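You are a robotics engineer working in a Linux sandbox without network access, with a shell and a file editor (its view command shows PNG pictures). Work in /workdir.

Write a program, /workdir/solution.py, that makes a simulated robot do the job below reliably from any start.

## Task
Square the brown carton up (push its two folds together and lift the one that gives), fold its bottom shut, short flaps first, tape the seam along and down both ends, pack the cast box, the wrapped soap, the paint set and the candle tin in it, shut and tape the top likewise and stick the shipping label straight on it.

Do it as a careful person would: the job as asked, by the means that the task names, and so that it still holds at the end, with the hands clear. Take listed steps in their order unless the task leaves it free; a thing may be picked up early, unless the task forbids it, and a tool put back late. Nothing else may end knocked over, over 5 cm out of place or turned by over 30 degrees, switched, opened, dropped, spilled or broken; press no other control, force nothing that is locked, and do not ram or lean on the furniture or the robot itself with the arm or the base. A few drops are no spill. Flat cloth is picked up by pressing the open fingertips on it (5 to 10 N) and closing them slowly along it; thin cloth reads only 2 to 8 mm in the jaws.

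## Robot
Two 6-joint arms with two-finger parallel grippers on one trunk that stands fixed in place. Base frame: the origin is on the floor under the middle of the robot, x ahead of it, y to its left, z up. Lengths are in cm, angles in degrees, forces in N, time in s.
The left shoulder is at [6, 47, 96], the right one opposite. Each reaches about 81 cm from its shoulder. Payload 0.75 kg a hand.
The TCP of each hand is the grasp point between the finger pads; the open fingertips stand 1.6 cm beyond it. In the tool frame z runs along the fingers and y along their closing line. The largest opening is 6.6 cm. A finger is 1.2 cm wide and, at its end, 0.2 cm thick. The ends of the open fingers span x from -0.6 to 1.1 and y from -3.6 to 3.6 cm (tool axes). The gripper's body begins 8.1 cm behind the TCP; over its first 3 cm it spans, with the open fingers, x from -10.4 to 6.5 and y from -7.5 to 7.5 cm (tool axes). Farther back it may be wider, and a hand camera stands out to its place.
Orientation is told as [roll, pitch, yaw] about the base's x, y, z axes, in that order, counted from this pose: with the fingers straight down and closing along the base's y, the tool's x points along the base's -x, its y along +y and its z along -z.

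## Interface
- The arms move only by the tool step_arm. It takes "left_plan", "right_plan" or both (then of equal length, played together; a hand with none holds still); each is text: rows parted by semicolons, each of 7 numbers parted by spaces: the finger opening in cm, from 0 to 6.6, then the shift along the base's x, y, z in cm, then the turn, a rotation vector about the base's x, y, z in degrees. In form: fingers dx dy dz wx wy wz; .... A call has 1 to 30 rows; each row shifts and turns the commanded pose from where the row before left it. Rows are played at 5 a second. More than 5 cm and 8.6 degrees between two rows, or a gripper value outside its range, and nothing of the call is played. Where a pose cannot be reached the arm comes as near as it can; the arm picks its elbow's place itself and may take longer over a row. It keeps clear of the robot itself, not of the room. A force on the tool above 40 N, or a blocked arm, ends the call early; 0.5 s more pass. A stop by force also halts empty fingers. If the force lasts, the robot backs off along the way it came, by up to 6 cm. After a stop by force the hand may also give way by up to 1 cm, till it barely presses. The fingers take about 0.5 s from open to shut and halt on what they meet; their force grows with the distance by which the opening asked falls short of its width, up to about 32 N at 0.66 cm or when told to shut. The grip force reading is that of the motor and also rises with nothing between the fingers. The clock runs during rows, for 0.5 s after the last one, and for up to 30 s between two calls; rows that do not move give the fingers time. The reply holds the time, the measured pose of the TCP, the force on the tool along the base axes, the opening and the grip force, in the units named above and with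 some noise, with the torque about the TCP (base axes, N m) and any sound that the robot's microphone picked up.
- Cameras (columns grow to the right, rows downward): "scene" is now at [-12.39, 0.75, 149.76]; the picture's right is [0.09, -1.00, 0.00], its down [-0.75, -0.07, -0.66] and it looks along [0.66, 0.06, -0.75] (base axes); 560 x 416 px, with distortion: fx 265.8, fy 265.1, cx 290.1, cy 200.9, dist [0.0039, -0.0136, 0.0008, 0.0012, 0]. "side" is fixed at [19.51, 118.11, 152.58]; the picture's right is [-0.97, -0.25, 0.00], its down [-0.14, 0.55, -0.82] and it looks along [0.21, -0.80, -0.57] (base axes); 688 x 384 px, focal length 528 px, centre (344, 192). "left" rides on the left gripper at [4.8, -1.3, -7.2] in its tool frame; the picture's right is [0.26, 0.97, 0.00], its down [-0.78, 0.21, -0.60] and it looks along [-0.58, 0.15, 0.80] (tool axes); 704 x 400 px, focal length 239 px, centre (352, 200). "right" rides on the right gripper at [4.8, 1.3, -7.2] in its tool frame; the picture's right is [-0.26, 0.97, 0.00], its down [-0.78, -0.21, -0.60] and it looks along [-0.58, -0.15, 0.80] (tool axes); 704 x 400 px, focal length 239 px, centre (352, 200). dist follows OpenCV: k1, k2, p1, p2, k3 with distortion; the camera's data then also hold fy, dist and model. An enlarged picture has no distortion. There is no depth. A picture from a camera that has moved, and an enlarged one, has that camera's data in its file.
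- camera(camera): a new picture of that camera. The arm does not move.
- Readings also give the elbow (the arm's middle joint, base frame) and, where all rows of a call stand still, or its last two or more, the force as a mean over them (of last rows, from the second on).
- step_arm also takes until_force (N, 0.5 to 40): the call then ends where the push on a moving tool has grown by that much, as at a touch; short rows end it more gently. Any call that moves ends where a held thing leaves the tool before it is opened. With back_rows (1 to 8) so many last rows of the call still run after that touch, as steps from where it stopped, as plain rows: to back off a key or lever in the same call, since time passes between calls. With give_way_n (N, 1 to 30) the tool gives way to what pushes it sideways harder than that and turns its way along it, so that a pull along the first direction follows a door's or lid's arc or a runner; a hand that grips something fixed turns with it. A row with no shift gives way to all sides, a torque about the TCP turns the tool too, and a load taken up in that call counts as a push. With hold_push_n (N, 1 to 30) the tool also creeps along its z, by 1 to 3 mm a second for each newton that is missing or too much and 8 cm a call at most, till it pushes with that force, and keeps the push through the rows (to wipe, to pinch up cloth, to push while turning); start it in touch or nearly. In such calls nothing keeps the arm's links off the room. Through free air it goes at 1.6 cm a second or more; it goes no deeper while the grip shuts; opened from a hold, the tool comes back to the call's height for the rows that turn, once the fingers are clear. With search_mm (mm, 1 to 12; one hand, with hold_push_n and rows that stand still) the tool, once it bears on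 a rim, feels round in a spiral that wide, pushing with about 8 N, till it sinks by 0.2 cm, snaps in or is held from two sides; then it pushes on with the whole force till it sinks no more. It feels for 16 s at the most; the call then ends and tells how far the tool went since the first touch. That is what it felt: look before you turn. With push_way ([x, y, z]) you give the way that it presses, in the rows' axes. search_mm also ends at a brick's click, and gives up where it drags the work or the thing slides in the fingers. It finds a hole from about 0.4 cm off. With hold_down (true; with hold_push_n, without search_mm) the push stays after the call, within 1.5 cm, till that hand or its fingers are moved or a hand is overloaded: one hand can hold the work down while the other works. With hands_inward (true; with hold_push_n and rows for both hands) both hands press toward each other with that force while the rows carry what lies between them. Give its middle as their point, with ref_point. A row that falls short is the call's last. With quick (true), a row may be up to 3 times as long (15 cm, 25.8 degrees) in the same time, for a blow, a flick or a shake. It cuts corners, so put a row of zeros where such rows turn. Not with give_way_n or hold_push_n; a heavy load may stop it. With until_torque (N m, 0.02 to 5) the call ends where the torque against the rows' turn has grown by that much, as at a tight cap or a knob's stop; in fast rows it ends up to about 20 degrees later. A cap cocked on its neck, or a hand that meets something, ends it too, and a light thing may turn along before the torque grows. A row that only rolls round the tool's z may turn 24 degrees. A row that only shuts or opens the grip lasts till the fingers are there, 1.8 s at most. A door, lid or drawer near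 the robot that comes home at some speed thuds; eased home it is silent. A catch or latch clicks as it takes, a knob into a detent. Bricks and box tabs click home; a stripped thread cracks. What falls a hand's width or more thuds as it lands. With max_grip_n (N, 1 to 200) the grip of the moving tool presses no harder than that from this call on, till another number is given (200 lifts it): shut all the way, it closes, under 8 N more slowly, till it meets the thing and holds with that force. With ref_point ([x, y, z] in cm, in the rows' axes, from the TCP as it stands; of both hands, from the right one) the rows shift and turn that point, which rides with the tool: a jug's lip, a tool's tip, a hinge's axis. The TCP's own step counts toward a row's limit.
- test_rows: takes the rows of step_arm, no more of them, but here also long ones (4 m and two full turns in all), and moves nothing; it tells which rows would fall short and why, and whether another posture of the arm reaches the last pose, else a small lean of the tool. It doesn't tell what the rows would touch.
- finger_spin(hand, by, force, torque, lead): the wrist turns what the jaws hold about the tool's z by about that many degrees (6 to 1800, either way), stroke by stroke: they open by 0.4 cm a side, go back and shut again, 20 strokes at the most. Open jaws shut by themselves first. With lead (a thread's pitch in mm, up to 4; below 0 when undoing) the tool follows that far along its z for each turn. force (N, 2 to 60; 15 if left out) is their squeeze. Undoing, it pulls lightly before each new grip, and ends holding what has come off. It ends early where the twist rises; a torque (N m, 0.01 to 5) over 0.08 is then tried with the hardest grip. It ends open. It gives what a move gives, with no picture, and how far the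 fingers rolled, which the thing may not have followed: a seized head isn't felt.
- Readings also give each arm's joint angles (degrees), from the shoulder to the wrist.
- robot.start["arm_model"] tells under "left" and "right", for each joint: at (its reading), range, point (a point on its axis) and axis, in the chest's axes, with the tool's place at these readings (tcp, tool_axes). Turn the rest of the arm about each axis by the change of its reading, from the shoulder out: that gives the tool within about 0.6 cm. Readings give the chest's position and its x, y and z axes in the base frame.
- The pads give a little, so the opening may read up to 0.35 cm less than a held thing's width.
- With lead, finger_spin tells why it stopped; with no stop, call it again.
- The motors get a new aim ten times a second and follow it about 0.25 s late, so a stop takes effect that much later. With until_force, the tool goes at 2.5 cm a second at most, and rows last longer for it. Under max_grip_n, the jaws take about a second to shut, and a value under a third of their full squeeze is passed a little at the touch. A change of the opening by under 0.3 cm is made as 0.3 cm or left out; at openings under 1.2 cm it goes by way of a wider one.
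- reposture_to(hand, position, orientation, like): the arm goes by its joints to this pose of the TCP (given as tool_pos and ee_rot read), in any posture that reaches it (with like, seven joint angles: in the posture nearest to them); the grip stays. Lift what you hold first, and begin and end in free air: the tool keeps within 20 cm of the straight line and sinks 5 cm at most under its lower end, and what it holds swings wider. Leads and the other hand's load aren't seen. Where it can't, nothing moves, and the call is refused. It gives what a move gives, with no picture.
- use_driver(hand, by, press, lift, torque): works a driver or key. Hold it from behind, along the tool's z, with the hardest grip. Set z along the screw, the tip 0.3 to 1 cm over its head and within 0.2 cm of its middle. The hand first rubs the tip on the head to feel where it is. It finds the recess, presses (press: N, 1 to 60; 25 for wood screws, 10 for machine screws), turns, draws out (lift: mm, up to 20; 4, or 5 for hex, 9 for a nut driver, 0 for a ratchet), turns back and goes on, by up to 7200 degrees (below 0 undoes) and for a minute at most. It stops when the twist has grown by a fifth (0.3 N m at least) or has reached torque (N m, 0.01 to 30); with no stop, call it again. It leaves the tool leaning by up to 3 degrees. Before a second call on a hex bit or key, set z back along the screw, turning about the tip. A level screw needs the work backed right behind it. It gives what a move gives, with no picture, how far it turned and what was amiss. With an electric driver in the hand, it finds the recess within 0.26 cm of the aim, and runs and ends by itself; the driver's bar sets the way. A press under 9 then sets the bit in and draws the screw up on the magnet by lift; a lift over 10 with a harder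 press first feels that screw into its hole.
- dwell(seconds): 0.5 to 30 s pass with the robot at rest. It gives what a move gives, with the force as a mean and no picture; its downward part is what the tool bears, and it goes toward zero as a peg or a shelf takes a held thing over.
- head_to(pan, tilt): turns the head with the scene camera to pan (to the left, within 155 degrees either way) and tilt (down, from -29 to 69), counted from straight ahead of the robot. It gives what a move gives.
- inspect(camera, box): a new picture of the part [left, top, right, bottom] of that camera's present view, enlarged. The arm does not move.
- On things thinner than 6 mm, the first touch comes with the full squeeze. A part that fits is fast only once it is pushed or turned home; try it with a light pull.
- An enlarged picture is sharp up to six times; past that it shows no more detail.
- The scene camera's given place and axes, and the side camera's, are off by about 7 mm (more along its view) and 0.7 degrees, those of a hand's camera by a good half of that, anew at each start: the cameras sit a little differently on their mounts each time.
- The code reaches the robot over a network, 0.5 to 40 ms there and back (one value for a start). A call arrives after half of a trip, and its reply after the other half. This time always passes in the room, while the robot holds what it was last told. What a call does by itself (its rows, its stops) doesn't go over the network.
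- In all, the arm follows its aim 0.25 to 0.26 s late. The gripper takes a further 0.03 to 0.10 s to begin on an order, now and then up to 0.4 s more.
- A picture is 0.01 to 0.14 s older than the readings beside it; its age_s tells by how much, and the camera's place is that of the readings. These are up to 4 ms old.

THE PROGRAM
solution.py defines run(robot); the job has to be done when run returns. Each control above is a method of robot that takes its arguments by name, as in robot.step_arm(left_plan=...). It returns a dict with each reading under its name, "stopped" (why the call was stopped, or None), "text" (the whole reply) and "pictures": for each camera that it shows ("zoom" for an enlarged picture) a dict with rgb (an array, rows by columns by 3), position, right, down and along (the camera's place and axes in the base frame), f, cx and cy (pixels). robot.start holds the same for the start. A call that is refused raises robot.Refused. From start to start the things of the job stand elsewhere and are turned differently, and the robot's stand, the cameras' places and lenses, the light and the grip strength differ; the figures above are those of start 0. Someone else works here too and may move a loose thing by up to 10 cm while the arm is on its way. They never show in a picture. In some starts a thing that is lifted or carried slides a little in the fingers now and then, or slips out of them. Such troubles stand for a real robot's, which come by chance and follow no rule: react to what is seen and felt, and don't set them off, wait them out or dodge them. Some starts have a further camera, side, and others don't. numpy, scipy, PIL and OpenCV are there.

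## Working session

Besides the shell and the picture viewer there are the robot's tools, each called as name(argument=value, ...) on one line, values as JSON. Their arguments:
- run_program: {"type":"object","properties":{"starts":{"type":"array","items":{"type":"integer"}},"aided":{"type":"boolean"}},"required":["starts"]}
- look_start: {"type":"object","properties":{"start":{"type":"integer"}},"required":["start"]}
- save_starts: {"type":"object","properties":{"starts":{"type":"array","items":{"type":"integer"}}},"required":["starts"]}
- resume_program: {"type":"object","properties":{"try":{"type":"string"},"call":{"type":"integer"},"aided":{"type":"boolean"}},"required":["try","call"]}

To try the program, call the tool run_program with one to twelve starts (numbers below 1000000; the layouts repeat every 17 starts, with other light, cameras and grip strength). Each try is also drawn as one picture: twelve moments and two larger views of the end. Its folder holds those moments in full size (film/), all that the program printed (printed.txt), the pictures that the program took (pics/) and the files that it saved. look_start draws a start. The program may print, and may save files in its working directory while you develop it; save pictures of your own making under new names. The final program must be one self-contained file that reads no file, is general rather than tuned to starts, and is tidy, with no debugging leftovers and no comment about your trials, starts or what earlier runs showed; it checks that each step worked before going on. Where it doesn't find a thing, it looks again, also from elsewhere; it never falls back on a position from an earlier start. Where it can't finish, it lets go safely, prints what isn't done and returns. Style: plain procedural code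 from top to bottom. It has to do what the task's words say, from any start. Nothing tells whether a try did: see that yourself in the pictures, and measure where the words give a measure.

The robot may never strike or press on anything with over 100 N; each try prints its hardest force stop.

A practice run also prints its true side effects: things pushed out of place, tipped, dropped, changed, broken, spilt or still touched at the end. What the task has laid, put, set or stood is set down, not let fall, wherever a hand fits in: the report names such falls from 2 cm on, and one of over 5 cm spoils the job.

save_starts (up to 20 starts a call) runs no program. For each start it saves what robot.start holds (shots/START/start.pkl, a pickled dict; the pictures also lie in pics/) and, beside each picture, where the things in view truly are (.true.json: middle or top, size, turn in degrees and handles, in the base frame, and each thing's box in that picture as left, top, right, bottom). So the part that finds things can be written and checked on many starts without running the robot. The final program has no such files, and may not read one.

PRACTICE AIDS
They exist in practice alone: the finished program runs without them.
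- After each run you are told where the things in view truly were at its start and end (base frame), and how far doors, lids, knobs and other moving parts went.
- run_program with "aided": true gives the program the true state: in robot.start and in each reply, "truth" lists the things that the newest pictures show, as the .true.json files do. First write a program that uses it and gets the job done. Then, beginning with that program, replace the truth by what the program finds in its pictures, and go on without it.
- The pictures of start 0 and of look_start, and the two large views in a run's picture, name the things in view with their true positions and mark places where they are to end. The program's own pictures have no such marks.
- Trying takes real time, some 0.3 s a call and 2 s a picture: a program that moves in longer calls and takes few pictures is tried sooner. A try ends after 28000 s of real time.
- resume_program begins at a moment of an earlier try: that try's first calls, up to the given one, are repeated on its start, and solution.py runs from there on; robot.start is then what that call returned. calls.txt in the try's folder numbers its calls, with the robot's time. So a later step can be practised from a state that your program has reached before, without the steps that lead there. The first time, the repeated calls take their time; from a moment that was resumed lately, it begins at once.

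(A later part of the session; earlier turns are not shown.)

```bash
cd /workdir && for d in runs/08*_start* runs/09*_start*; do [ -f $d/log.txt ] || continue; if grep -qE "tube (10|14|18|22|26|30) " $d/log.txt; then s=${d##*start}; echo "$d L$((s%17)): $(awk '/== 2 /{f=1} /== 3 /{f=0} f' $d/log.txt | grep -E ' (arc|risen|tube) |passed|dragged' | python3 -c "
import sys,re
o=[]
for l in sys.stdin:
    k=l.split()[1]
    if k=='!': o.append('STOP'); continue
    if k=='tube': o.append('[%s]'%l.split()[2]); continue
    if k not in ('arc','risen','dragged'): continue
    m=re.search(r'lw=(\d+)',l); t=l.split()[-1]
    o.append(('%s%s/%s'%({'arc':'','risen':'R','dragged':'D'}[k],m.group(1) if m else '',t)))
print(' '.join(o[:26]))
")"; fi; done; echo; cut -c1-200 runs/095_start419/log.txt | sed -n '12,30p'; echo;  awk '/== 2 /{f=1} /== 3 /{f=0} f' runs/091_start274/log.txt | cut -c1-200 | head -24;  awk '/== 2 /{f=1} /== 3 /{f=0} f' runs/091_start273/log.txt | cut -c1-200 | head -48
```

```text
runs/081_start170 L0: [2] R/5 [10] R/40 [10] R/39 [10] STOP R/24 [10] STOP R/24 [2] R/0 [2] R89/9
runs/081_start174 L4: [2] D/0 [2] R97/3 [26] R93/0 [90]
runs/082_start191 L4: [2] D/0 [2] D/2 [2] R/0 [2] R/0 [2] R95/0 [26] R94/0 [90]
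runs/082_start192 L5: [2] STOP R5/0 [2] R39/28 [22] R96/0 [90]
runs/084_start207 L3: [2] R/0 [2] R54/0 [22] R47/3 [22] R94/0 [90]
runs/084_start214 L10: [2] D/0 [2] R/F(-5,0,2) [2] STOP R/17 [2] STOP R/17 [2] R7/0 [10] R39/29 [22] R94/0 [90]
runs/088_start269 L14: [2] 38/0 59/1 STOP R54/0 [14] 38/5 49/6 R37/29 [18] 45/6 STOP R56/9 STOP [18] 53/1 R93/2 [90]
runs/095_start343 L3: [2] D/0 [2] 5/12 R12/0 [14] 41/3 41/12 R28/33 [10] STOP R11/8 [10] 40/5 53/5 R35/29 [10] 36/5 49/5 R36/28 [10] 36/5 47/7 R43/25 [10] 34/7

 31   tube 2 err [0.68 0.14 0.47] 1.00  | (36.7,6.3,74.2) -86 0
 31   chose (array([37.38,  6.44,  4.47]), array([37.61,  3.45,  4.47]), 1) room 1.0
 34 down l(37.7,18.7,74.3) e(0.3,-0.0,0.5) F(-2,2,2) w0.0 r(39.8,-20.5,74.3) e(0.2,0.3,0.5) F(-6,-6,11)  | (36.7,6.3,74.2) -86 0
 36 in l(38.0,18.7,74.6) e(0.5,0.1,0.5) F(3,0,-2) w0.0 r(39.6,-18.7,74.8) e(0.3,-0.3,-0.1) F(-4,-8,3)  | (36.5,7.6,74.2) -85 0
 37 in l(38.0,18.8,74.7) e(0.6,0.2,0.5) F(3,3,-2) w0.0 r(39.5,-18.4,74.7) e(0.2,-0.6,-0.2) F(-4,-10,1)  | (36.5,7.9,74.2) -86 0
 38 arc l e(0.9,0.7,0.6) F(1,12,5) w0.0 r e(1.2,-1.8,-0.7) F(-2,-22,1)  | (36.3,8.7,76.5) -88 12
 39 arc l e(1.3,1.3,0.7) F(4,15,8) w0.0 r e(1.8,-2.2,-0.5) F(-1,-25,3)  | (36.6,10.8,77.4) -89 17
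 40   risen? 0.00  | (36.6,10.8,77.4) -89 17
 41 risen l e(0.2,0.3,-0.0) F(4,-2,-4) w0.0 r e(0.0,0.0,0.2) F(1,1,3)  | (35.9,9.6,74.2) -88 0
 44   tube 2 err [0.71 0.17 0.24] 1.00  | (35.9,9.6,74.2) -88 0
 44   chose (array([36.61,  9.77,  2.24]), array([36.73,  6.77,  5.24]), 1) room 1.2
 47 down l(37.4,22.0,74.2) e(0.2,-0.0,0.4) F(-10,11,18) w0.0 r(37.9,-17.2,74.4) e(0.2,0.3,0.5) F(-6,-6,11)  | (35.9,9.6,74.2) -88 0
 49 in l(37.6,22.1,74.2) e(0.5,0.1,0.1) F(-1,6,1) w0.0 r(38.0,-15.8,74.5) e(0.4,-0.7,-0.2) F(-5,-10,3)  | (35.8,10.6,74.2) -88 0
 50 arc l e(0.8,0.5,0.1) F(2,9,-1) w0.0 r e(0.7,-0.9,-0.5) F(-2,-13,2) lw=35 | (36.0,10.9,74.2) -89 1
 51 arc l e(0.8,0.5,-0.1) F(6,8,-2) w0.0 r e(1.3,-0.7,0.4) F(-2,-14,10) lw=55 | (35.9,10.9,74.3) -89 0
 52   risen? 1.00 lw=55 | (35.9,10.9,74.3) -89 0
 53 risen l e(0.7,0.5,-0.2) F(2,3,4) w0.0 r e(1.0,0.3,1.1) F(-2,-5,10) lw=95 | (35.5,7.2,74.6) -88 2
 57   tube 34 err [ 0.59  0.11 -0.38] 0.99  | (35.2,7.1,74.2) -87 0
 57   chose (array([35.79,  7.21,  2.62]), array([35.79,  7.21,  2.62]), 1) room 1.2

 30 == 2 squaring the carton up  t=35 wall=91
 31   tube 2 err [0.54 0.21 1.01] 0.93  | (36.4,4.0,74.2) -102 0
 31   chose (array([ 36.  ,   6.  , -10.99]), array([ 34.28,  -2.84, -10.99]), -2) room 1.1
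 34 on r e(0.1,0.1,1.1) F(-3,-5,16)  | (36.5,4.1,74.2) -102 0
 35 dragged r e(0.7,0.0,1.0) F(-3,-10,9)  | (36.1,6.3,74.3) -103 0
 39   tube 2 err [0.56 0.3  1.49] 0.93  | (36.0,6.2,74.2) -103 0
 39   chose (array([ 36.56,   6.5 , -11.51]), array([ 34.76,  -2.32, -11.51]), -2) room 0.6
 42   ! raise_walls<square_up row 5 (right hand): F passed its limit at 40 N (the readings 
 42 risen l e(0.0,0.0,0.0) F(-2,1,7) w0.0 r e(0.0,0.0,0.0) F(0,1,4)  | (36.0,6.2,74.2) -103 0
 45   tube 2 err [0.52 0.28 1.39] 0.93  | (36.0,6.2,74.2) -103 0
 45   chose (array([ 36.52,   6.48, -11.61]), array([ 34.71,  -2.33, -11.61]), -2) room 0.7
 48   ! raise_walls<square_up row 5 (right hand): F passed its limit at 40 N (the readings 
 48 risen l e(0.0,0.0,0.0) F(-1,0,8) w0.0 r e(0.0,0.0,0.0) F(1,-2,4)  | (36.0,6.2,74.2) -103 0
 51   tube 2 err [0.55 0.33 1.4 ] 0.93  | (36.0,6.2,74.2) -103 0
 51   chose (array([ 36.55,   6.53, -11.6 ]), array([ 34.74,  -2.29, -11.6 ]), -2) room 0.6
 54   ! raise_walls<square_up row 5 (right hand): F passed its limit at 40 N (the readings 
 54 risen l e(0.0,0.0,0.0) F(-2,2,7) w0.0 r e(0.0,0.0,0.0) F(0,1,2)  | (36.0,6.2,74.2) -103 0
 57   tube 2 err [0.56 0.31 1.56] 0.93  | (36.0,6.2,74.2) -103 0
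 57   chose (array([ 36.56,   6.51, -11.44]), array([ 34.78,  -2.31, -11.44]), -2) room 0.7
 60 down l(37.0,18.7,74.4) e(-0.0,-0.1,0.6) F(-7,6,12) w0.0 r(31.6,-20.0,74.7) e(0.5,0.3,0.8) F(-10,-16,28)  | (36.0,6.2,74.2) -103 0
 62 in l(37.3,19.0,74.4) e(0.3,0.2,0.2) F(2,6,2) w0.0 r(31.8,-18.5,74.9) e(0.2,-0.6,-0.3) F(-5,-13,5)  | (36.3,7.3,74.2) -103 0
 63 arc l e(0.5,0.4,0.2) F(4,7,-3) w0.0 r e(0.1,-0.8,-0.3) F(-11,-21,10) lw=37 rw=37 | (36.3,7.5,74.2) -103 0
 64 arc l e(0.6,0.5,-0.1) F(4,6,-4) w0.0 r e(1.0,-0.0,1.4) F(-8,-19,21) ltf=4 lw=59 rw=59 | (36.3,7.5,74.3) -104 1
 65   risen? 1.00 ltf=4 lw=59 rw=59 | (36.3,7.5,74.3) -104 1
 30 == 2 squaring the carton up  t=34 wall=104
 31   tube 2 err [0.43 0.6  0.5 ] 0.94  | (32.7,-12.4,74.2) -61 0
 31   chose (array([39. , -4.5, 29.5]), array([41.95, -9.72, 29.5 ]), 1) room 1.2
 34 on r e(0.1,-0.1,0.6) F(-2,-2,17)  | (32.8,-12.3,74.2) -61 0
 35 dragged r e(0.4,0.1,0.6) F(-10,-10,14)  | (39.2,-4.7,74.3) -60 1
 39   tube 2 err [0.44 0.56 0.6 ] 0.98  | (39.2,-4.7,74.2) -60 0
 39   chose (array([39.64, -4.14, 30.6 ]), array([42.69, -9.3 , 30.6 ]), 1) room 1.2
 42 down l(34.2,6.6,74.3) e(-0.1,-0.3,0.5) F(-7,11,16) w0.0 r(53.5,-27.6,74.2) e(-0.0,0.1,0.4) F(-12,-4,8)  | (39.2,-4.7,74.2) -60 0
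 44 in l(34.2,6.6,74.3) e(-0.1,-0.3,0.2) F(-1,3,-1) w0.0 r(52.7,-26.6,74.2) e(0.4,-1.1,-0.6) F(14,-3,-2)  | (38.8,-4.5,74.2) -60 0
 45 arc l e(-0.1,-0.2,0.2) F(-2,3,2) w0.0 r e(0.9,-1.5,-0.7) F(3,-7,-1) lw=34 | (38.6,-4.6,74.2) -61 1
 46 arc l e(-0.1,-0.1,-0.1) F(3,-2,2) w0.0 r e(1.2,-1.2,0.2) F(11,-5,4) lw=54 | (38.7,-4.6,74.2) -61 0
 47   risen? 1.00 lw=54 | (38.7,-4.6,74.2) -61 0
 48 risen l e(-0.0,0.0,-0.1) F(-4,5,8) w0.0 r e(0.9,-0.3,1.0) F(12,-2,10) lw=94 | (42.1,-10.1,74.5) -61 2
 52   tube 38 err [0.03 0.5  0.47] 0.97  | (42.1,-10.1,74.2) -61 0
 52   chose (array([42.13, -9.6 , 29.47]), array([42.13, -9.6 , 29.47]), 1) room 1.2
 55 down l(37.1,1.4,74.6) e(0.1,-0.2,0.6) F(-8,9,13) w0.0 r(52.7,-28.8,83.8) e(-0.3,-0.0,0.0) F(3,0,2) lw=33 | (42.1,-10.1,74.2) -61 0
 57 in l(37.1,1.4,74.6) e(0.1,-0.1,0.1) F(0,-2,2) w0.0 r(51.0,-26.1,83.2) e(-0.3,-0.2,-0.6) F(11,2,-2) lw=37 | (41.8,-9.5,74.2) -61 0
 58 arc l e(-0.0,-0.0,-0.1) F(4,-4,-2) w0.0 r e(-0.1,-0.3,-0.3) F(11,1,2) lw=52 | (41.8,-9.4,74.5) -61 2
 59 risen l e(-0.1,0.1,-0.1) F(-4,5,4) w0.0 r e(0.3,-0.2,1.3) F(-5,-6,1) lw=92 | (42.5,-10.3,74.5) -60 2
 60 left r e(0.2,0.1,1.2) F(-2,-2,1) lw=35 | (38.4,-1.8,74.2) -61 0
 61 136 r e(-0.1,-0.3,-0.0) F(0,1,3) lw=32 | (38.2,-1.5,74.2) -62 0
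 61   chose [39.18 -4.38 29.47] room 1.2
 67   tube 34 err [-0.14  0.46  1.35] 0.97  | (38.2,-1.4,74.2) -62 0
 67   chose (array([38.06, -0.94, 29.35]), array([42.47, -8.79, 29.35]), 1) room 1.2
 70 down l(33.1,10.1,74.3) e(0.1,-0.1,0.5) F(-8,12,18) w0.0 r(49.1,-20.8,83.1) e(-0.1,-0.1,0.0) F(2,1,3) lw=31 | (38.2,-1.4,74.2) -62 0
 72 in l(33.1,10.1,74.3) e(0.1,-0.1,0.2) F(-0,-1,1) w0.0 r(47.3,-18.0,82.3) e(-0.2,-0.3,-0.8) F(10,3,-3) lw=33 | (38.0,-1.3,74.2) -62 0
 73 arc l e(0.2,-0.0,-0.1) F(2,-3,-1) w0.0 r e(0.6,-0.3,0.1) F(-0,-6,1) lw=48 | (38.1,-0.9,75.0) -60 4
 74 risen l e(0.0,0.2,-0.1) F(-4,9,12) w0.0 r e(2.5,-2.6,2.4) F(2,-22,21) lw=70 | (42.9,-8.9,75.6) -59 7
 78   tube 38 err [0.01 0.47 0.72] 0.97  | (42.7,-9.0,74.2) -61 0
 78   chose (array([42.71, -8.53, 29.72]), array([42.71, -8.53, 29.72]), 1) room 1.2
 81 down l(37.5,2.4,74.4) e(-0.1,-0.1,0.6) F(-6,10,12) w0.0 r(53.4,-27.8,83.8) e(-0.2,-0.1,-0.0) F(2,2,3) lw=34 | (42.7,-9.0,74.2) -61 0
 83 in l(37.5,2.4,74.4) e(-0.0,-0.2,0.1) F(-0,2,3) w0.0 r(51.7,-25.0,83.0) e(-0.3,-0.2,-0.8) F(12,2,-3) lw=37 | (42.5,-8.6,74.2) -61 0
 84 arc l e(-0.1,-0.2,-0.1) F(6,-3,0) w0.0 r e(0.0,-0.5,-0.1) F(4,-2,3) lw=51 | (42.6,-8.6,74.7) -61 3
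 85 risen l e(-0.2,0.2,-0.2) F(-4,10,10) w0.0 r e(1.8,-1.9,2.3) F(0,-18,17) lw=76 | (43.1,-8.7,75.3) -59 6
 89   tube 38 err [0.03 0.55 0.97] 0.97  | (42.8,-8.8,74.2) -61 0
 89   chose (array([42.83, -8.25, 29.97]), array([42.83, -8.25, 29.97]), -2) room 1.2
 92 down l(35.2,1.0,74.6) e(0.2,-0.3,0.6) F(-8,10,13) w0.0 r(53.7,-27.5,83.9) e(-0.2,-0.1,0.1) F(3,1,2) lw=34 | (42.8,-8.8,74.2) -61 0
 94 in l(35.2,1.1,74.6) e(0.2,-0.3,0.1) F(3,-3,1) w0.0 r(51.9,-24.7,83.1) e(-0.3,-0.3,-0.7) F(12,3,-1) lw=36 | (42.6,-8.3,74.2) -61 0
 95 arc l e(-0.0,-0.1,-0.1) F(5,-5,-2) w0.0 r e(-0.0,-0.3,-0.3) F(12,2,1) lw=51 | (42.5,-8.1,74.5) -60 2
 96 risen l e(-0.1,0.0,-0.2) F(-5,6,4) w0.0 r e(0.7,-0.2,1.6) F(1,-2,4) lw=90 | (43.3,-8.7,74.7) -59 3
 97 left r e(0.4,0.1,1.3) F(-1,-1,1) lw=36 | (38.7,-1.0,74.2) -59 0
 98 136 r e(-0.1,-0.3,0.1) F(2,2,3) lw=32 | (38.5,-0.7,74.2) -59 0
 98   chose [39.84 -3.05 29.97] room 1.2
104   tube 34 err [-0.02  0.45  0.38] 0.96  | (38.4,-0.5,74.2) -59 0
104   chose (array([38.38, -0.05, 31.38]), array([43.06, -7.73, 31.38]), 1) room 0.5
107 down l(32.9,10.7,74.3) e(-0.0,-0.2,0.5) F(-6,10,13) w0.0 r(50.0,-19.5,83.1) e(-0.1,-0.1,0.1) F(2,-0,3) lw=31 | (38.4,-0.5,74.2) -59 0
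109 in l(32.9,10.7,74.3) e(0.0,-0.2,0.2) F(1,-1,-0) w0.0 r(48.1,-16.7,82.2) e(-0.3,-0.2,-0.8) F(11,3,-2) lw=33 | (38.3,-0.3,74.2) -59 0
110 arc l e(-0.0,-0.1,-0.1) F(4,-2,-2) w0.0 r e(0.4,-0.3,0.1) F(0,-5,2) lw=49 | (38.4,-0.1,74.9) -59 4
```

```bash
cd /workdir && awk '/== 3 /{f=1} f' runs/095_start409/log.txt | cut -c1-210 | head -90
```

```text
 67 == 3 standing it on end  t=134 wall=324
 67   chose (array([33. , -7.5, 20. ]), 112) room 1.5
 70 gripped l e(0.0,0.6,-0.9) F(0,-12,-1) w0.3 r e(0.0,0.2,-0.1) F(-3,-2,2) w0.3 lw=90 rw=90 | (39.8,-5.2,74.2) -62 0
 71 aloft l e(0.2,-0.2,-0.3) F(0,2,2) w0.3 r e(0.4,0.1,-0.9) F(10,7,2) w0.3 rbf=3 lw=92 rw=92 | (26.3,-10.1,88.3) -70 78
 72 stood l e(-0.0,-0.2,-0.0) F(-9,11,-4) w0.3 r e(0.2,0.1,-0.3) F(-11,-10,-3) w0.3 lw=92 rw=92 | (27.6,-9.9,86.6) -72 89
 78   carton [ 34.92  -6.5  109.75] [0.04 0.84 1.75] 0.98 0 0 0 rw=91 | (27.6,-9.7,86.4) -72 90
 79 == 4 shutting and taping the bottom  t=166 wall=400
 79   chose [ 36.   -7.5 155. ] room 2.0
 81   carton [ 34.92  -6.44 109.06] [0.04 0.9  1.06] 0.93 lw=91 rw=91 | (27.6,-9.7,86.4) -72 90
 84 pinched l e(-0.5,0.1,-0.3) F(3,-3,-1) w0.3 r e(-0.4,-0.1,-0.2) F(0,-1,4) w0.3 lw=91 rw=91 | (27.5,-9.4,86.5) -72 90
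 85 shifted l e(-0.3,0.2,-0.0) F(2,-1,2) w0.3 r e(-0.1,0.0,-0.1) F(2,1,2) w0.3 lw=90 rw=90 | (32.5,-14.4,86.6) -26 89
 89   carton [ 36.06  -6.86 154.19] [0.21 0.56 0.19] 0.97 0 0 0  | (32.5,-14.3,86.4) -26 90
 90   chose [ 36.06  -6.86 154.19] room 1.7
 92   carton [ 35.94  -6.98 154.75] [0.09 0.44 0.75] 0.84 lw=90 rw=90 | (32.5,-14.3,86.4) -26 90
 94 130 l e(0.0,0.1,-0.4) F(5,-12,2) r e(-0.7,-0.2,0.2) F(-5,-4,4) lbf=131 rbf=133 lw=91 rw=91 | (32.0,-14.1,86.4) -26 90
 96   ! crease_short_flaps<fold_shut row 1 (left hand): the held thing left the tool; the command 
 97   ! crease_short_flaps<fold_shut row 4 (left hand): the held thing left the tool; the command 
 98 creased l e(-0.0,-0.0,-0.0) F(0,-1,1) w1.1 r e(-0.0,-0.0,-0.0) F(-0,0,-1) w1.0 lbf=167 rbf=168 lw=90 rw=90 | (32.6,-14.5,86.4) -26 90
104   carton [ 36.    -6.86 154.62] [0.15 0.66 0.62] 0.98 lbf=98 rbf=99 lw=90 rw=90 | (32.5,-14.4,86.4) -26 90
106 long l(37.1,-5.2,92.4) e(0.3,0.2,2.1) F(1,-1,2) r(35.2,-8.4,90.0) e(-0.1,-0.1,-0.2) F(2,0,2) lbf=97 rbf=98 lw=90 rw=90 | (35.5,-8.2,86.4) -26 90
109   carton [ 36.46  -5.   154.93] [-3.65 -6.79  3.93] 0.55 70 10 10  | (36.4,-4.9,86.4) -29 90
109   carton [ 37.8  -10.26 158.62] [ -2.31 -12.05   7.62] 0.57 0 10 10  | (36.4,-4.9,86.4) -29 90
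109   carton [ 37.42  -3.36 163.87] [-2.69 -5.15 12.87] 0.60 70 0 0  | (36.4,-4.9,86.4) -29 90
109   carton [ 35.02  -6.3  147.1 ] [-5.09 -8.09 -3.9 ] 0.55 70 50 50  | (36.4,-4.9,86.4) -29 90
110   carton [ 40.3    2.44 152.37] [0.19 0.65 1.37] 0.87 70 10 10  | (36.4,-4.9,86.4) -29 90
110   carton [ 40.48   2.44 151.12] [0.37 0.65 0.12] 0.87 0 10 10  | (36.4,-4.9,86.4) -29 90
110   carton [ 40.48   2.44 151.53] [0.37 0.65 0.53] 0.93 70 0 0  | (36.4,-4.9,86.4) -29 90
110   carton [ 40.34   2.3  151.72] [0.23 0.51 0.72] 0.79 70 50 50  | (36.4,-4.9,86.4) -29 90
111   chose [ 37.5  -9.  160. ] room 2.0
113   carton [ 40.28   2.38 152.04] [0.17 0.59 1.04] 0.80 lbf=97 rbf=98 lw=90 rw=90 | (36.4,-4.9,86.4) -29 90
114   ! shift_carton<bring_carton  ['right hand out of reach, approached as far as the arm can: row 4 (row 4: joint 5 at its end (1 is at the shoulder); short by 0.6 cm and 0.0 degrees)']
116 pinched l e(-0.1,0.0,-0.3) F(-2,3,-1) w0.0 r e(-0.0,0.1,-0.6) F(1,0,1) w0.0 lbf=97 rbf=98 lw=87 rw=87 | (37.8,-4.0,86.4) -23 90
118 shifted l e(-0.2,0.0,-1.4) F(1,-1,2) w0.0 r e(2.0,8.3,-0.3) F(27,24,15) w0.0 lbf=97 rbf=98 lw=92 rw=92 | (43.1,-3.2,88.0) -10 96
121   ! travel<park row 26 (right hand): the arm was blocked; the commanded pose 
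122   carton [ 41.44  -4.6  165.68] [-1.66 -8.36 -5.32] 0.57 70 0 0  | (41.9,-3.8,86.4) -9 90
123   carton [ 43.56   4.36 171.26] [0.46 0.6  0.26] 0.95 70 0 0  | (41.9,-3.8,86.4) -9 90
124   chose [ 33. -12. 155.] room 1.2
125   ! travel<come_to_carton  ['right hand out of reach, approached as far as the arm can: row 1 (row 1: joint 3, 5 at its end (1 is at the shoulder); short by 3.6 cm and 3.0 degrees']
126   carton [ 43.56   4.36 171.12] [0.46 0.6  0.12] 0.96  | (41.9,-3.8,86.4) -9 90
127   ! shift_carton<bring_carton  ['right hand out of reach, approached as far as the arm can: row 1 (row 1: joint 3, 5 at its end (1 is at the shoulder); short by 1.8 cm and 2.0 degrees']
129 pinched l e(0.0,-0.1,-0.1) F(2,1,1) w0.0 r e(-0.0,-0.0,0.1) F(1,-3,3) w0.0  | (41.9,-3.8,86.4) -9 90
130   ! shift_carton<bring_carton  ['right hand out of reach, approached as far as the arm can: row 1 (row 1: joint 3, 5 at its end (1 is at the shoulder); short by 1.3 cm and 1.0 degrees']
130 shifted l e(0.0,0.0,0.0) F(4,2,3) w0.0 r e(0.0,0.0,0.0) F(1,-1,2) w0.0  | (41.9,-3.8,86.4) -9 90
132   ! shift_carton<bring_carton  ['right hand out of reach, approached as far as the arm can: row 1 (row 1: joint 3, 5 at its end (1 is at the shoulder); short by 2.2 cm and 2.0 degrees']
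133   ! travel<park  ['right hand out of reach, approached as far as the arm can: row 1 (row 1: joint 3, 5 at its end (1 is at the shoulder); short by 2.9 cm and 3.0 degrees']
134   carton [ 37.68  -8.42 167.42] [ -5.42 -12.18  -3.58] 0.48 70 0 0  | (41.9,-3.8,86.4) -9 90
135   carton [ 43.56   4.36 171.28] [0.46 0.6  0.28] 0.95 70 0 0  | (41.9,-3.8,86.4) -9 90
136   chose [ 33. -12. 155.] room 1.2
137   ! travel<come_to_carton  ['right hand out of reach, approached as far as the arm can: row 1 (row 1: joint 3, 5 at its end (1 is at the shoulder); short by 3.6 cm and 3.0 degrees']
138   carton [ 43.56   4.36 171.13] [0.46 0.6  0.13] 0.96  | (41.9,-3.8,86.4) -9 90
139   ! shift_carton<bring_carton  ['right hand out of reach, approached as far as the arm can: row 1 (row 1: joint 3, 5 at its end (1 is at the shoulder); short by 1.8 cm and 2.0 degrees']
141 pinched l e(-0.0,-0.1,-0.0) F(3,0,0) w0.0 r e(-0.0,-0.1,-0.2) F(-2,4,-6) w0.0  | (41.9,-3.8,86.4) -9 90
142   ! shift_carton<bring_carton  ['right hand out of reach, approached as far as the arm can: row 1 (row 1: joint 3, 5 at its end (1 is at the shoulder); short by 1.3 cm and 1.0 degrees']
142 shifted l e(0.0,0.0,0.0) F(5,2,3) w0.0 r e(0.0,0.0,0.0) F(-2,3,-4) w0.0  | (41.9,-3.8,86.4) -9 90
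144   ! shift_carton<bring_carton  ['right hand out of reach, approached as far as the arm can: row 1 (row 1: joint 3, 5 at its end (1 is at the shoulder); short by 2.3 cm and 2.0 degrees']
145   ! travel<park  ['right hand out of reach, approached as far as the arm can: row 1 (row 1: joint 3, 5 at its end (1 is at the shoulder); short by 3.1 cm and 3.0 degrees']
146   carton [ 37.68  -8.42 167.42] [ -5.42 -12.18  -3.58] 0.48 70 0 0  | (41.9,-3.8,86.4) -9 90
147   carton [ 43.66   4.36 170.67] [ 0.56  0.6  -0.33] 0.96 70 0 0  | (41.9,-3.8,86.4) -9 90
149   ! travel<come_to_carton  ['right hand out of reach, approached as far as the arm can: row 1 (row 1: joint 3, 5 at its end (1 is at the shoulder); short by 2.9 cm and 3.0 degrees']
150   carton [ 43.58   4.36 171.22] [0.48 0.6  0.22] 0.97  | (41.9,-3.8,86.4) -9 90
151   ! crease_short_flaps<fold_shut  ['right hand out of reach, approached as far as the arm can: row 1 (row 1: joint 3, 5 at its end (1 is at the shoulder); short by 1.8 cm and 1.0 degrees']
151 130 l e(0.0,0.0,0.0) F(4,1,2) r e(0.0,0.0,0.0) F(1,-2,3)  | (41.9,-3.8,86.4) -9 90
152   ! crease_short_flaps<fold_shut  ['right hand out of reach, approached as far as the arm can: row 1 (row 1: joint 3, 5 at its end (1 is at the shoulder); short by 2.2 cm and 2.0 degrees']
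153   ! travel<park  ['right hand out of reach, approached as far as the arm can: row 1 (row 1: joint 3, 5 at its end (1 is at the shoulder); short by 2.8 cm and 3.0 degrees']
154   carton [ 43.48   4.22 171.36] [0.38 0.46 0.36] 0.96 40 0 0  | (41.9,-3.8,86.4) -9 90
154   carton [ 43.48   4.22 171.29] [0.38 0.46 0.29] 0.86 0 0 0  | (41.9,-3.8,86.4) -9 90
154   carton [ 43.48   4.22 171.36] [0.38 0.46 0.36] 0.96 40 0 0  | (41.9,-3.8,86.4) -9 90
154   carton [ 43.52   4.08 170.05] [ 0.42  0.32 -0.95] 0.77 40 50 50  | (41.9,-3.8,86.4) -9 90
155   chose [ 34.5 -12.  155. ] room 1.2
156   ! travel<come_to_carton  ['right hand out of reach, approached as far as the arm can: row 1 (row 1: joint 3, 5 at its end (1 is at the shoulder); short by 3.5 cm and 3.0 degrees']
157   carton [ 43.52   4.36 171.19] [0.42 0.6  0.19] 0.95  | (41.9,-3.8,86.4) -9 90
158   ! shift_carton<bring_carton  ['right hand out of reach, approached as far as the arm can: row 1 (row 1: joint 3, 5 at its end (1 is at the shoulder); short by 1.9 cm and 2.0 degrees']
160 pinched l e(0.0,-0.1,-0.1) F(3,0,2) w0.0 r e(0.0,0.0,0.2) F(-0,-1,1) w0.0  | (41.9,-3.8,86.4) -9 90
161   ! shift_carton<bring_carton  ['right hand out of reach, approached as far as the arm can: row 1 (row 1: joint 3, 5 at its end (1 is at the shoulder); short by 1.3 cm and 1.0 degrees']
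161 shifted l e(0.0,0.0,0.0) F(5,1,2) w0.0 r e(0.0,0.0,0.0) F(-0,-0,1) w0.0  | (41.9,-3.8,86.4) -9 90
163   ! shift_carton<bring_carton  ['right hand out of reach, approached as far as the arm can: row 1 (row 1: joint 3, 5 at its end (1 is at the shoulder); short by 2.2 cm and 2.0 degrees']
164   ! travel<park  ['right hand out of reach, approached as far as the arm can: row 1 (row 1: joint 3, 5 at its end (1 is at the shoulder); short by 2.9 cm and 3.0 degrees']
165   carton [ 37.62  -7.56 157.04] [ -5.48 -11.32 -13.96] 0.54 40 0 0  | (41.9,-3.8,86.4) -9 90
166   carton [ 42.82   4.38 176.68] [-0.28  0.62  5.68] 0.81 40 0 0  | (41.9,-3.8,86.4) -9 90
167   carton [ 43.54   4.35 170.96] [ 0.44  0.6  -0.04] 0.96 40 0 0  | (41.9,-3.8,86.4) -9 90
168   chose [ 34.5 -12.  155. ] room 1.2
169   ! travel<come_to_carton  ['right hand out of reach, approached as far as the arm can: row 1 (row 1: joint 3, 5 at its end (1 is at the shoulder); short by 3.4 cm and 3.0 degrees']
170   carton [ 43.52   4.35 171.06] [0.42 0.6  0.06] 0.95 lbf=97 | (41.9,-3.8,86.4) -9 90
171   ! shift_carton<bring_carton  ['right hand out of reach, approached as far as the arm can: row 1 (row 1: joint 3, 5 at its end (1 is at the shoulder); short by 1.9 cm and 2.0 degrees']
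173 pinched l e(-0.0,-0.1,-0.1) F(-1,-0,0) w0.0 r e(-0.0,-0.0,-0.0) F(-1,1,-2) w0.0 lbf=97 lw=87 | (41.9,-3.8,86.4) -9 90
174   ! shift_carton<bring_carton  ['right hand out of reach, approached as far as the arm can: row 1 (row 1: joint 3, 5 at its end (1 is at the shoulder); short by 1.4 cm and 1.0 degrees']
174 shifted l e(0.0,0.0,0.0) F(2,0,2) w0.0 r e(0.0,0.0,0.0) F(-1,2,-2) w0.0 lbf=97 lw=87 | (41.9,-3.8,86.4) -9 90
176   ! shift_carton<bring_carton  ['right hand out of reach, approached as far as the arm can: row 1 (row 1: joint 3, 5 at its end (1 is at the shoulder); short by 2.4 cm and 2.0 degrees']
177   ! travel<park  ['right hand out of reach, approached as far as the arm can: row 1 (row 1: joint 3, 5 at its end (1 is at the shoulder); short by 2.8 cm and 3.0 degrees']
178   carton [ 37.5   -7.36 155.92] [ -5.6  -11.12 -15.08] 0.52 40 0 0 lbf=97 lw=87 | (41.9,-3.8,86.4) -9 90
```

```bash
cd /workdir && cat dev/src/70_flaps.py
```

```text
# ---------------------------------------------------------------- the standing carton
# Its place has u toward the robot and v to the right. Flap angles count inward from upright.
BOTTOM_UP, UPRIGHT = 90.85, 83.4  # heights of the short flaps' hinges
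STANDING = sheet(22.6, 15.6, (TABLE + 0.5, TABLE + 9.5))


def carton_shape(angles):
    shape = [("brown", cuboid(22.4, 15.5, TABLE, angles["hinge"] + 0.45))]
    for name, axis, side in (("short", 0, 1), ("short", 0, -1), ("left", 1, -1), ("right", 1, 1)):
        c, s = cos_sin(angles[name])
        if c > 0.3:
            corners = np.array([(side * ((11.15, 7.7)[axis] - r * s), w * (7.4, 11.0)[axis], angles["hinge"] + 0.35 * axis + r * c)
                                for r in (-2, FLAP) for w in (-1, 1)])
            shape.append(("brown", corners[:, (axis, 1 - axis, 2)]))
    return shape


def carton_block(place):
    corners = np.vstack([corners for _, corners in carton_shape(S.flaps)])
    low, high = corners.min(axis=0), corners.max(axis=0)
    return across(place, (low[1] + high[1]) / 2), 11.3, (high[1] - low[1]) / 2, high[2]


def note_carton(place=None, **flaps):
    S.flaps.update(flaps)
    S.carton = S.carton if place is None else np.array(place, float)
    S.blocks["carton"], S.standing = carton_block(S.carton), True


def find_carton(cm, degrees):
    place, fit = locate(view(spot(S.carton, 0, 0, TABLE + 9), 17 + cm), carton_shape(S.flaps), S.carton, cm, degrees)
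    log('  carton', place, true_carton(place), '%.2f' % fit, flaps())  #dev
    return place, fit


def follow_carton():
    """Look how far the carton has slid under the hands."""
    place, fit = find_carton(2, 6)
    if fit > 0.7:
        note_carton(place)


def see_carton(*other_flaps):
    """Look for the carton with the hands out of the way, first where and as it should be."""
    park()
    found = []
    for cm, degrees in ((3, 8), (14, 45), (20, 90)):
        picture = view(spot(S.carton, 0, 0, TABLE + 10), 18 + cm)
        for angles in (S.flaps, *[S.flaps | other for other in other_flaps]):
            found.append((*locate(picture, carton_shape(angles), S.carton, cm, degrees), angles))
            log('  carton', found[-1][0], true_carton(found[-1][0]), '%.2f' % found[-1][1], *list(angles.values())[1:], flaps())  #dev
        place, fit, angles = max(found, key=lambda one: one[1])
        if fit > 0.88:
            break
    if fit < 0.75:
        raise Trouble("the carton does not stand as it should")
    note_carton(place, **angles)
    check_things()


def moved(a, b):
    return np.hypot(*(a - b)[:2]) > 1.3 or abs(wrap(a[2] - b[2], 180)) > 5


def come_to_carton(poses_at):
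    """Bring the hands to poses at the carton and look again from there, as it may have been moved meanwhile."""
    before = S.carton
    travel(**poses_at(before))
    if moved(find_carton(11, 15)[0], before):
        see_carton()
        travel(**poses_at(S.carton))


def pinching(place, up=0):
    """The right hand on the right flap; but a carton that is open at both ends shears, and takes a hand on each short flap."""
    if S.flaps["hinge"] == UPRIGHT or S.flaps["short"] > 80:
        return {"right": (spot(place, 0, HALF_WIDTH, S.flaps["hinge"] + 4.2 + up), lean(place[2] + 180, 90))}
    hands = {}
    for h, s in SIDE.items():
        for dip in range(70, 111, 8):
            hands[h] = spot(place, s * HALF_LENGTH, 0, BOTTOM_UP + 3 + up), lean(place[2] + 90 * s, dip)
            if stretch(h, hands[h]) < 58.5:
                break
    return hands


def way_room(place, least):
    """The room for shifting the carton to a place."""
    way = np.linspace(S.carton, place, 6)
    return least_of(least, lambda: place[0] - S.table_x[0] - 7, lambda: floor_room(STANDING, way[2:]) + 0.5,
                    lambda: slack([pinching(p, 1) for p in way[2::3]] + [pinching(place, 6.5)], least))


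def shift_carton(place, meanwhile=None):
    """Take the carton to a place: two hands carry it, one slides it."""
    hands = list(pinching(place))
    if "left" not in hands:
        park("left")
    S.width.update({h: OPEN for h in hands})
    come_to_carton(lambda p: pinching(p, 6.5))
    move(**pinching(S.carton), cm=1.5)
    for h in hands:
        jaws(force=12 if h == "left" else 22, **{h: 0})  # the left pads give where the hands' dips change unlike
    st('pinched', *hands)  #dev
    way = [pinching(p, 1.2 * (len(hands) - 1)) for p in np.linspace(S.carton, place, 9)]
    press(**per_hand(way + [pinching(place)]), cm=1, degrees=4)
    st('shifted', *hands)  #dev
    note_carton(place)
    if meanwhile:
        meanwhile()
    jaws(**{h: 4 for h in hands})
    move(**pinching(place, 6.5), cm=2)
    see_carton()


def place_for(room_of, headings):
    """A place where some work has room and to which the carton can be slid."""
    options = [(0, S.carton)] + [(0.7 + 0.3 * cost, place) for cost, place in places_near(S.carton, headings)]
    return choose(options, lambda place, least: least_of(least, lambda: room_of(place, least), lambda: way_room(place, least)))[0]


def bring_carton(room_of, headings):
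    for _ in range(3):
        place = place_for(room_of, headings)
        if not moved(place, S.carton):
            return
        shift_carton(place)


# ---------------------------------------------------------------- folding the flaps
def at_short_flaps(place, angle, reach_out=3.4):
    """Open hands astride the end walls, the inner fingers on the short flaps."""
    c, s = cos_sin(angle)
    radius = np.interp(angle, (60, 130), (5.5, 4.5))
    return {h: (spot(place, side * (HALF_LENGTH - radius * s + reach_out), 1.5 * side, S.flaps["hinge"] + radius * c),
                lean(place[2] + 90 * side, 76)) for h, side in SIDE.items()}


def over_long_flap(angle):
    """Distance from the seam and height of a fingertip on a long flap."""
    c, s = cos_sin(angle)
    gap = 0.2 + 0.85 * abs(cos_sin(angle - 45)[1])
    return HALF_WIDTH - 6 * s + gap * c, S.flaps["hinge"] + 0.35 + 6 * c + gap * s


def at_long_flap(place, h, angle):
    v, z = over_long_flap(angle)
    return spot(place, 0, -SIDE[h] * v, z), lean(place[2] + 90 * SIDE[h], 45)


def bracing(place):
    return spot(place, 0, -8.4, UPRIGHT - 1), lean(place[2] + 90, 45)


def holding_seam(place, angle):
    """The left hand at the near end, one finger on the left flap; when that is shut the other is on the right one."""
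    v, z = over_long_flap(angle)
    return spot(place, 7.5, 1.6 - v, z), lean(place[2] + 180, 55)


def folding_room(place, least):
    steps = [{h: at_long_flap(place, h, angle) for h in HANDS} for angle in (105, 40, -25)]
    steps += [at_short_flaps(place, angle) for angle in (-20, 130)] + [{"left": holding_seam(place, a)} for a in (20, 105)]
    return slack(steps, least - 0.5) + 0.5


def crease_short_flaps(first):
    """Fold both short flaps in from an angle and pinch them against the end walls, so that they stay down."""
    S.width.update(left=OPEN, right=OPEN)
    come_to_carton(lambda place: raised(at_short_flaps(place, first), 6))
    swept = (move(**at_short_flaps(S.carton, first), cm=1.5)
             and press(**per_hand([at_short_flaps(S.carton, angle) for angle in range(first + 10, 131, 10)]), cm=1.1)
             and max(np.linalg.norm(behind(h)) for h in HANDS) < 1.5)
    st('130')  #dev
    if swept:
        for width, reach_out in ((4.5, 2.6), (2.6, 2.8), (1, 3.0)):
            S.width.update(left=width, right=width)
            press(**raised(at_short_flaps(S.carton, 130, reach_out), -0.5), cm=0.2, max_grip_n=20)
        ask("dwell", seconds=3)
        st('creased')  #dev
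        S.width.update(left=OPEN, right=OPEN)
        press(**raised(at_short_flaps(S.carton, 130, 1.8), -0.3), cm=0.3, max_grip_n=200)
    move(**raised(at_short_flaps(S.carton, 130, 1.8), 14), cm=1.8)
    note_carton(short=95 if swept else 40)
    return swept


def fold_long_flaps():
    """Fold both long flaps and leave the left hand on the seam; tells whether they have come down."""
    def arc(h, first=-25):
        return [at_long_flap(S.carton, h, angle) for angle in (*range(first, 106, 10), 108)]

    def outside(place):
        return {h: shifted(at_long_flap(place, h, min(-25, S.flaps[h] - 20)), rz(place[2]) @ (0, -2.5 * SIDE[h], 1)) for h in HANDS}

    def is_down(h):
        return np.all(np.abs(where(h)[0] - at_long_flap(S.carton, h, 93)[0]) < (2.8, 2.8, 0.95))

    S.width.update(left=OPEN, right=OPEN)
    come_to_carton(outside)
    if S.flaps["hinge"] == UPRIGHT:  # the spread flap is too soft to stand against the other one
        move(left=bracing(S.carton), right=arc("right")[0], cm=1.2)
        press(right=arc("right"), cm=1.1)
        st('right', pos=True)  #dev
        if is_down("right"):
            press(left=arc("left", -45), cm=1.1)
    else:
        move(**{h: arc(h)[0] for h in HANDS}, cm=1.2)
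        press(**{h: arc(h) for h in HANDS}, cm=1.1)
    st('long', pos=True)  #dev
    if not all(is_down(h) for h in HANDS):
        move(**{h: [backed(where(h), 9), shifted(backed(where(h), 11), 4 * UP)] for h in HANDS}, cm=1.5)
        note_carton(short=70, **{h: 10 for h in HANDS if S.flaps[h] >= 0})
        return False
    press(left=[at_long_flap(S.carton, "left", angle) for angle in range(90, -1, -10)], cm=1.3)
    S.width["left"] = 3.2
    move(left=[shifted(S.goal["left"], rz(S.carton[2]) @ (2, -3, 5)), shifted(holding_seam(S.carton, 10), 5 * UP),
               holding_seam(S.carton, 10)])
    press(left=[holding_seam(S.carton, angle) for angle in range(20, 111, 10)], cm=1)
    move(right=shifted(where("right"), rz(S.carton[2]) @ (0, 5, 7)), cm=1.5)
    st('held', 'left', pos=True)  #dev
    if where("left")[0][2] > S.flaps["hinge"] + 1.9:
        back_off({"left": 9 * UP})
        note_carton(left=50, right=50)
        return False
    note_carton(left=90, right=90)
    S.busy = {"left"}
    follow_carton()
    return True


def fold_shut(room_of):
    for first in (-20, -40, -40, -40):
        if max(S.flaps["left"], S.flaps["right"]) < 30:
            bring_carton(room_of, range(145, 176, 5))
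        if (S.flaps["short"] > 80 or crease_short_flaps(first)) and fold_long_flaps():
            return
        see_carton({"short": 0}, {"left": 0, "right": 0}, {"left": 50, "right": 50})
    raise Trouble("the flaps do not fold shut")
```

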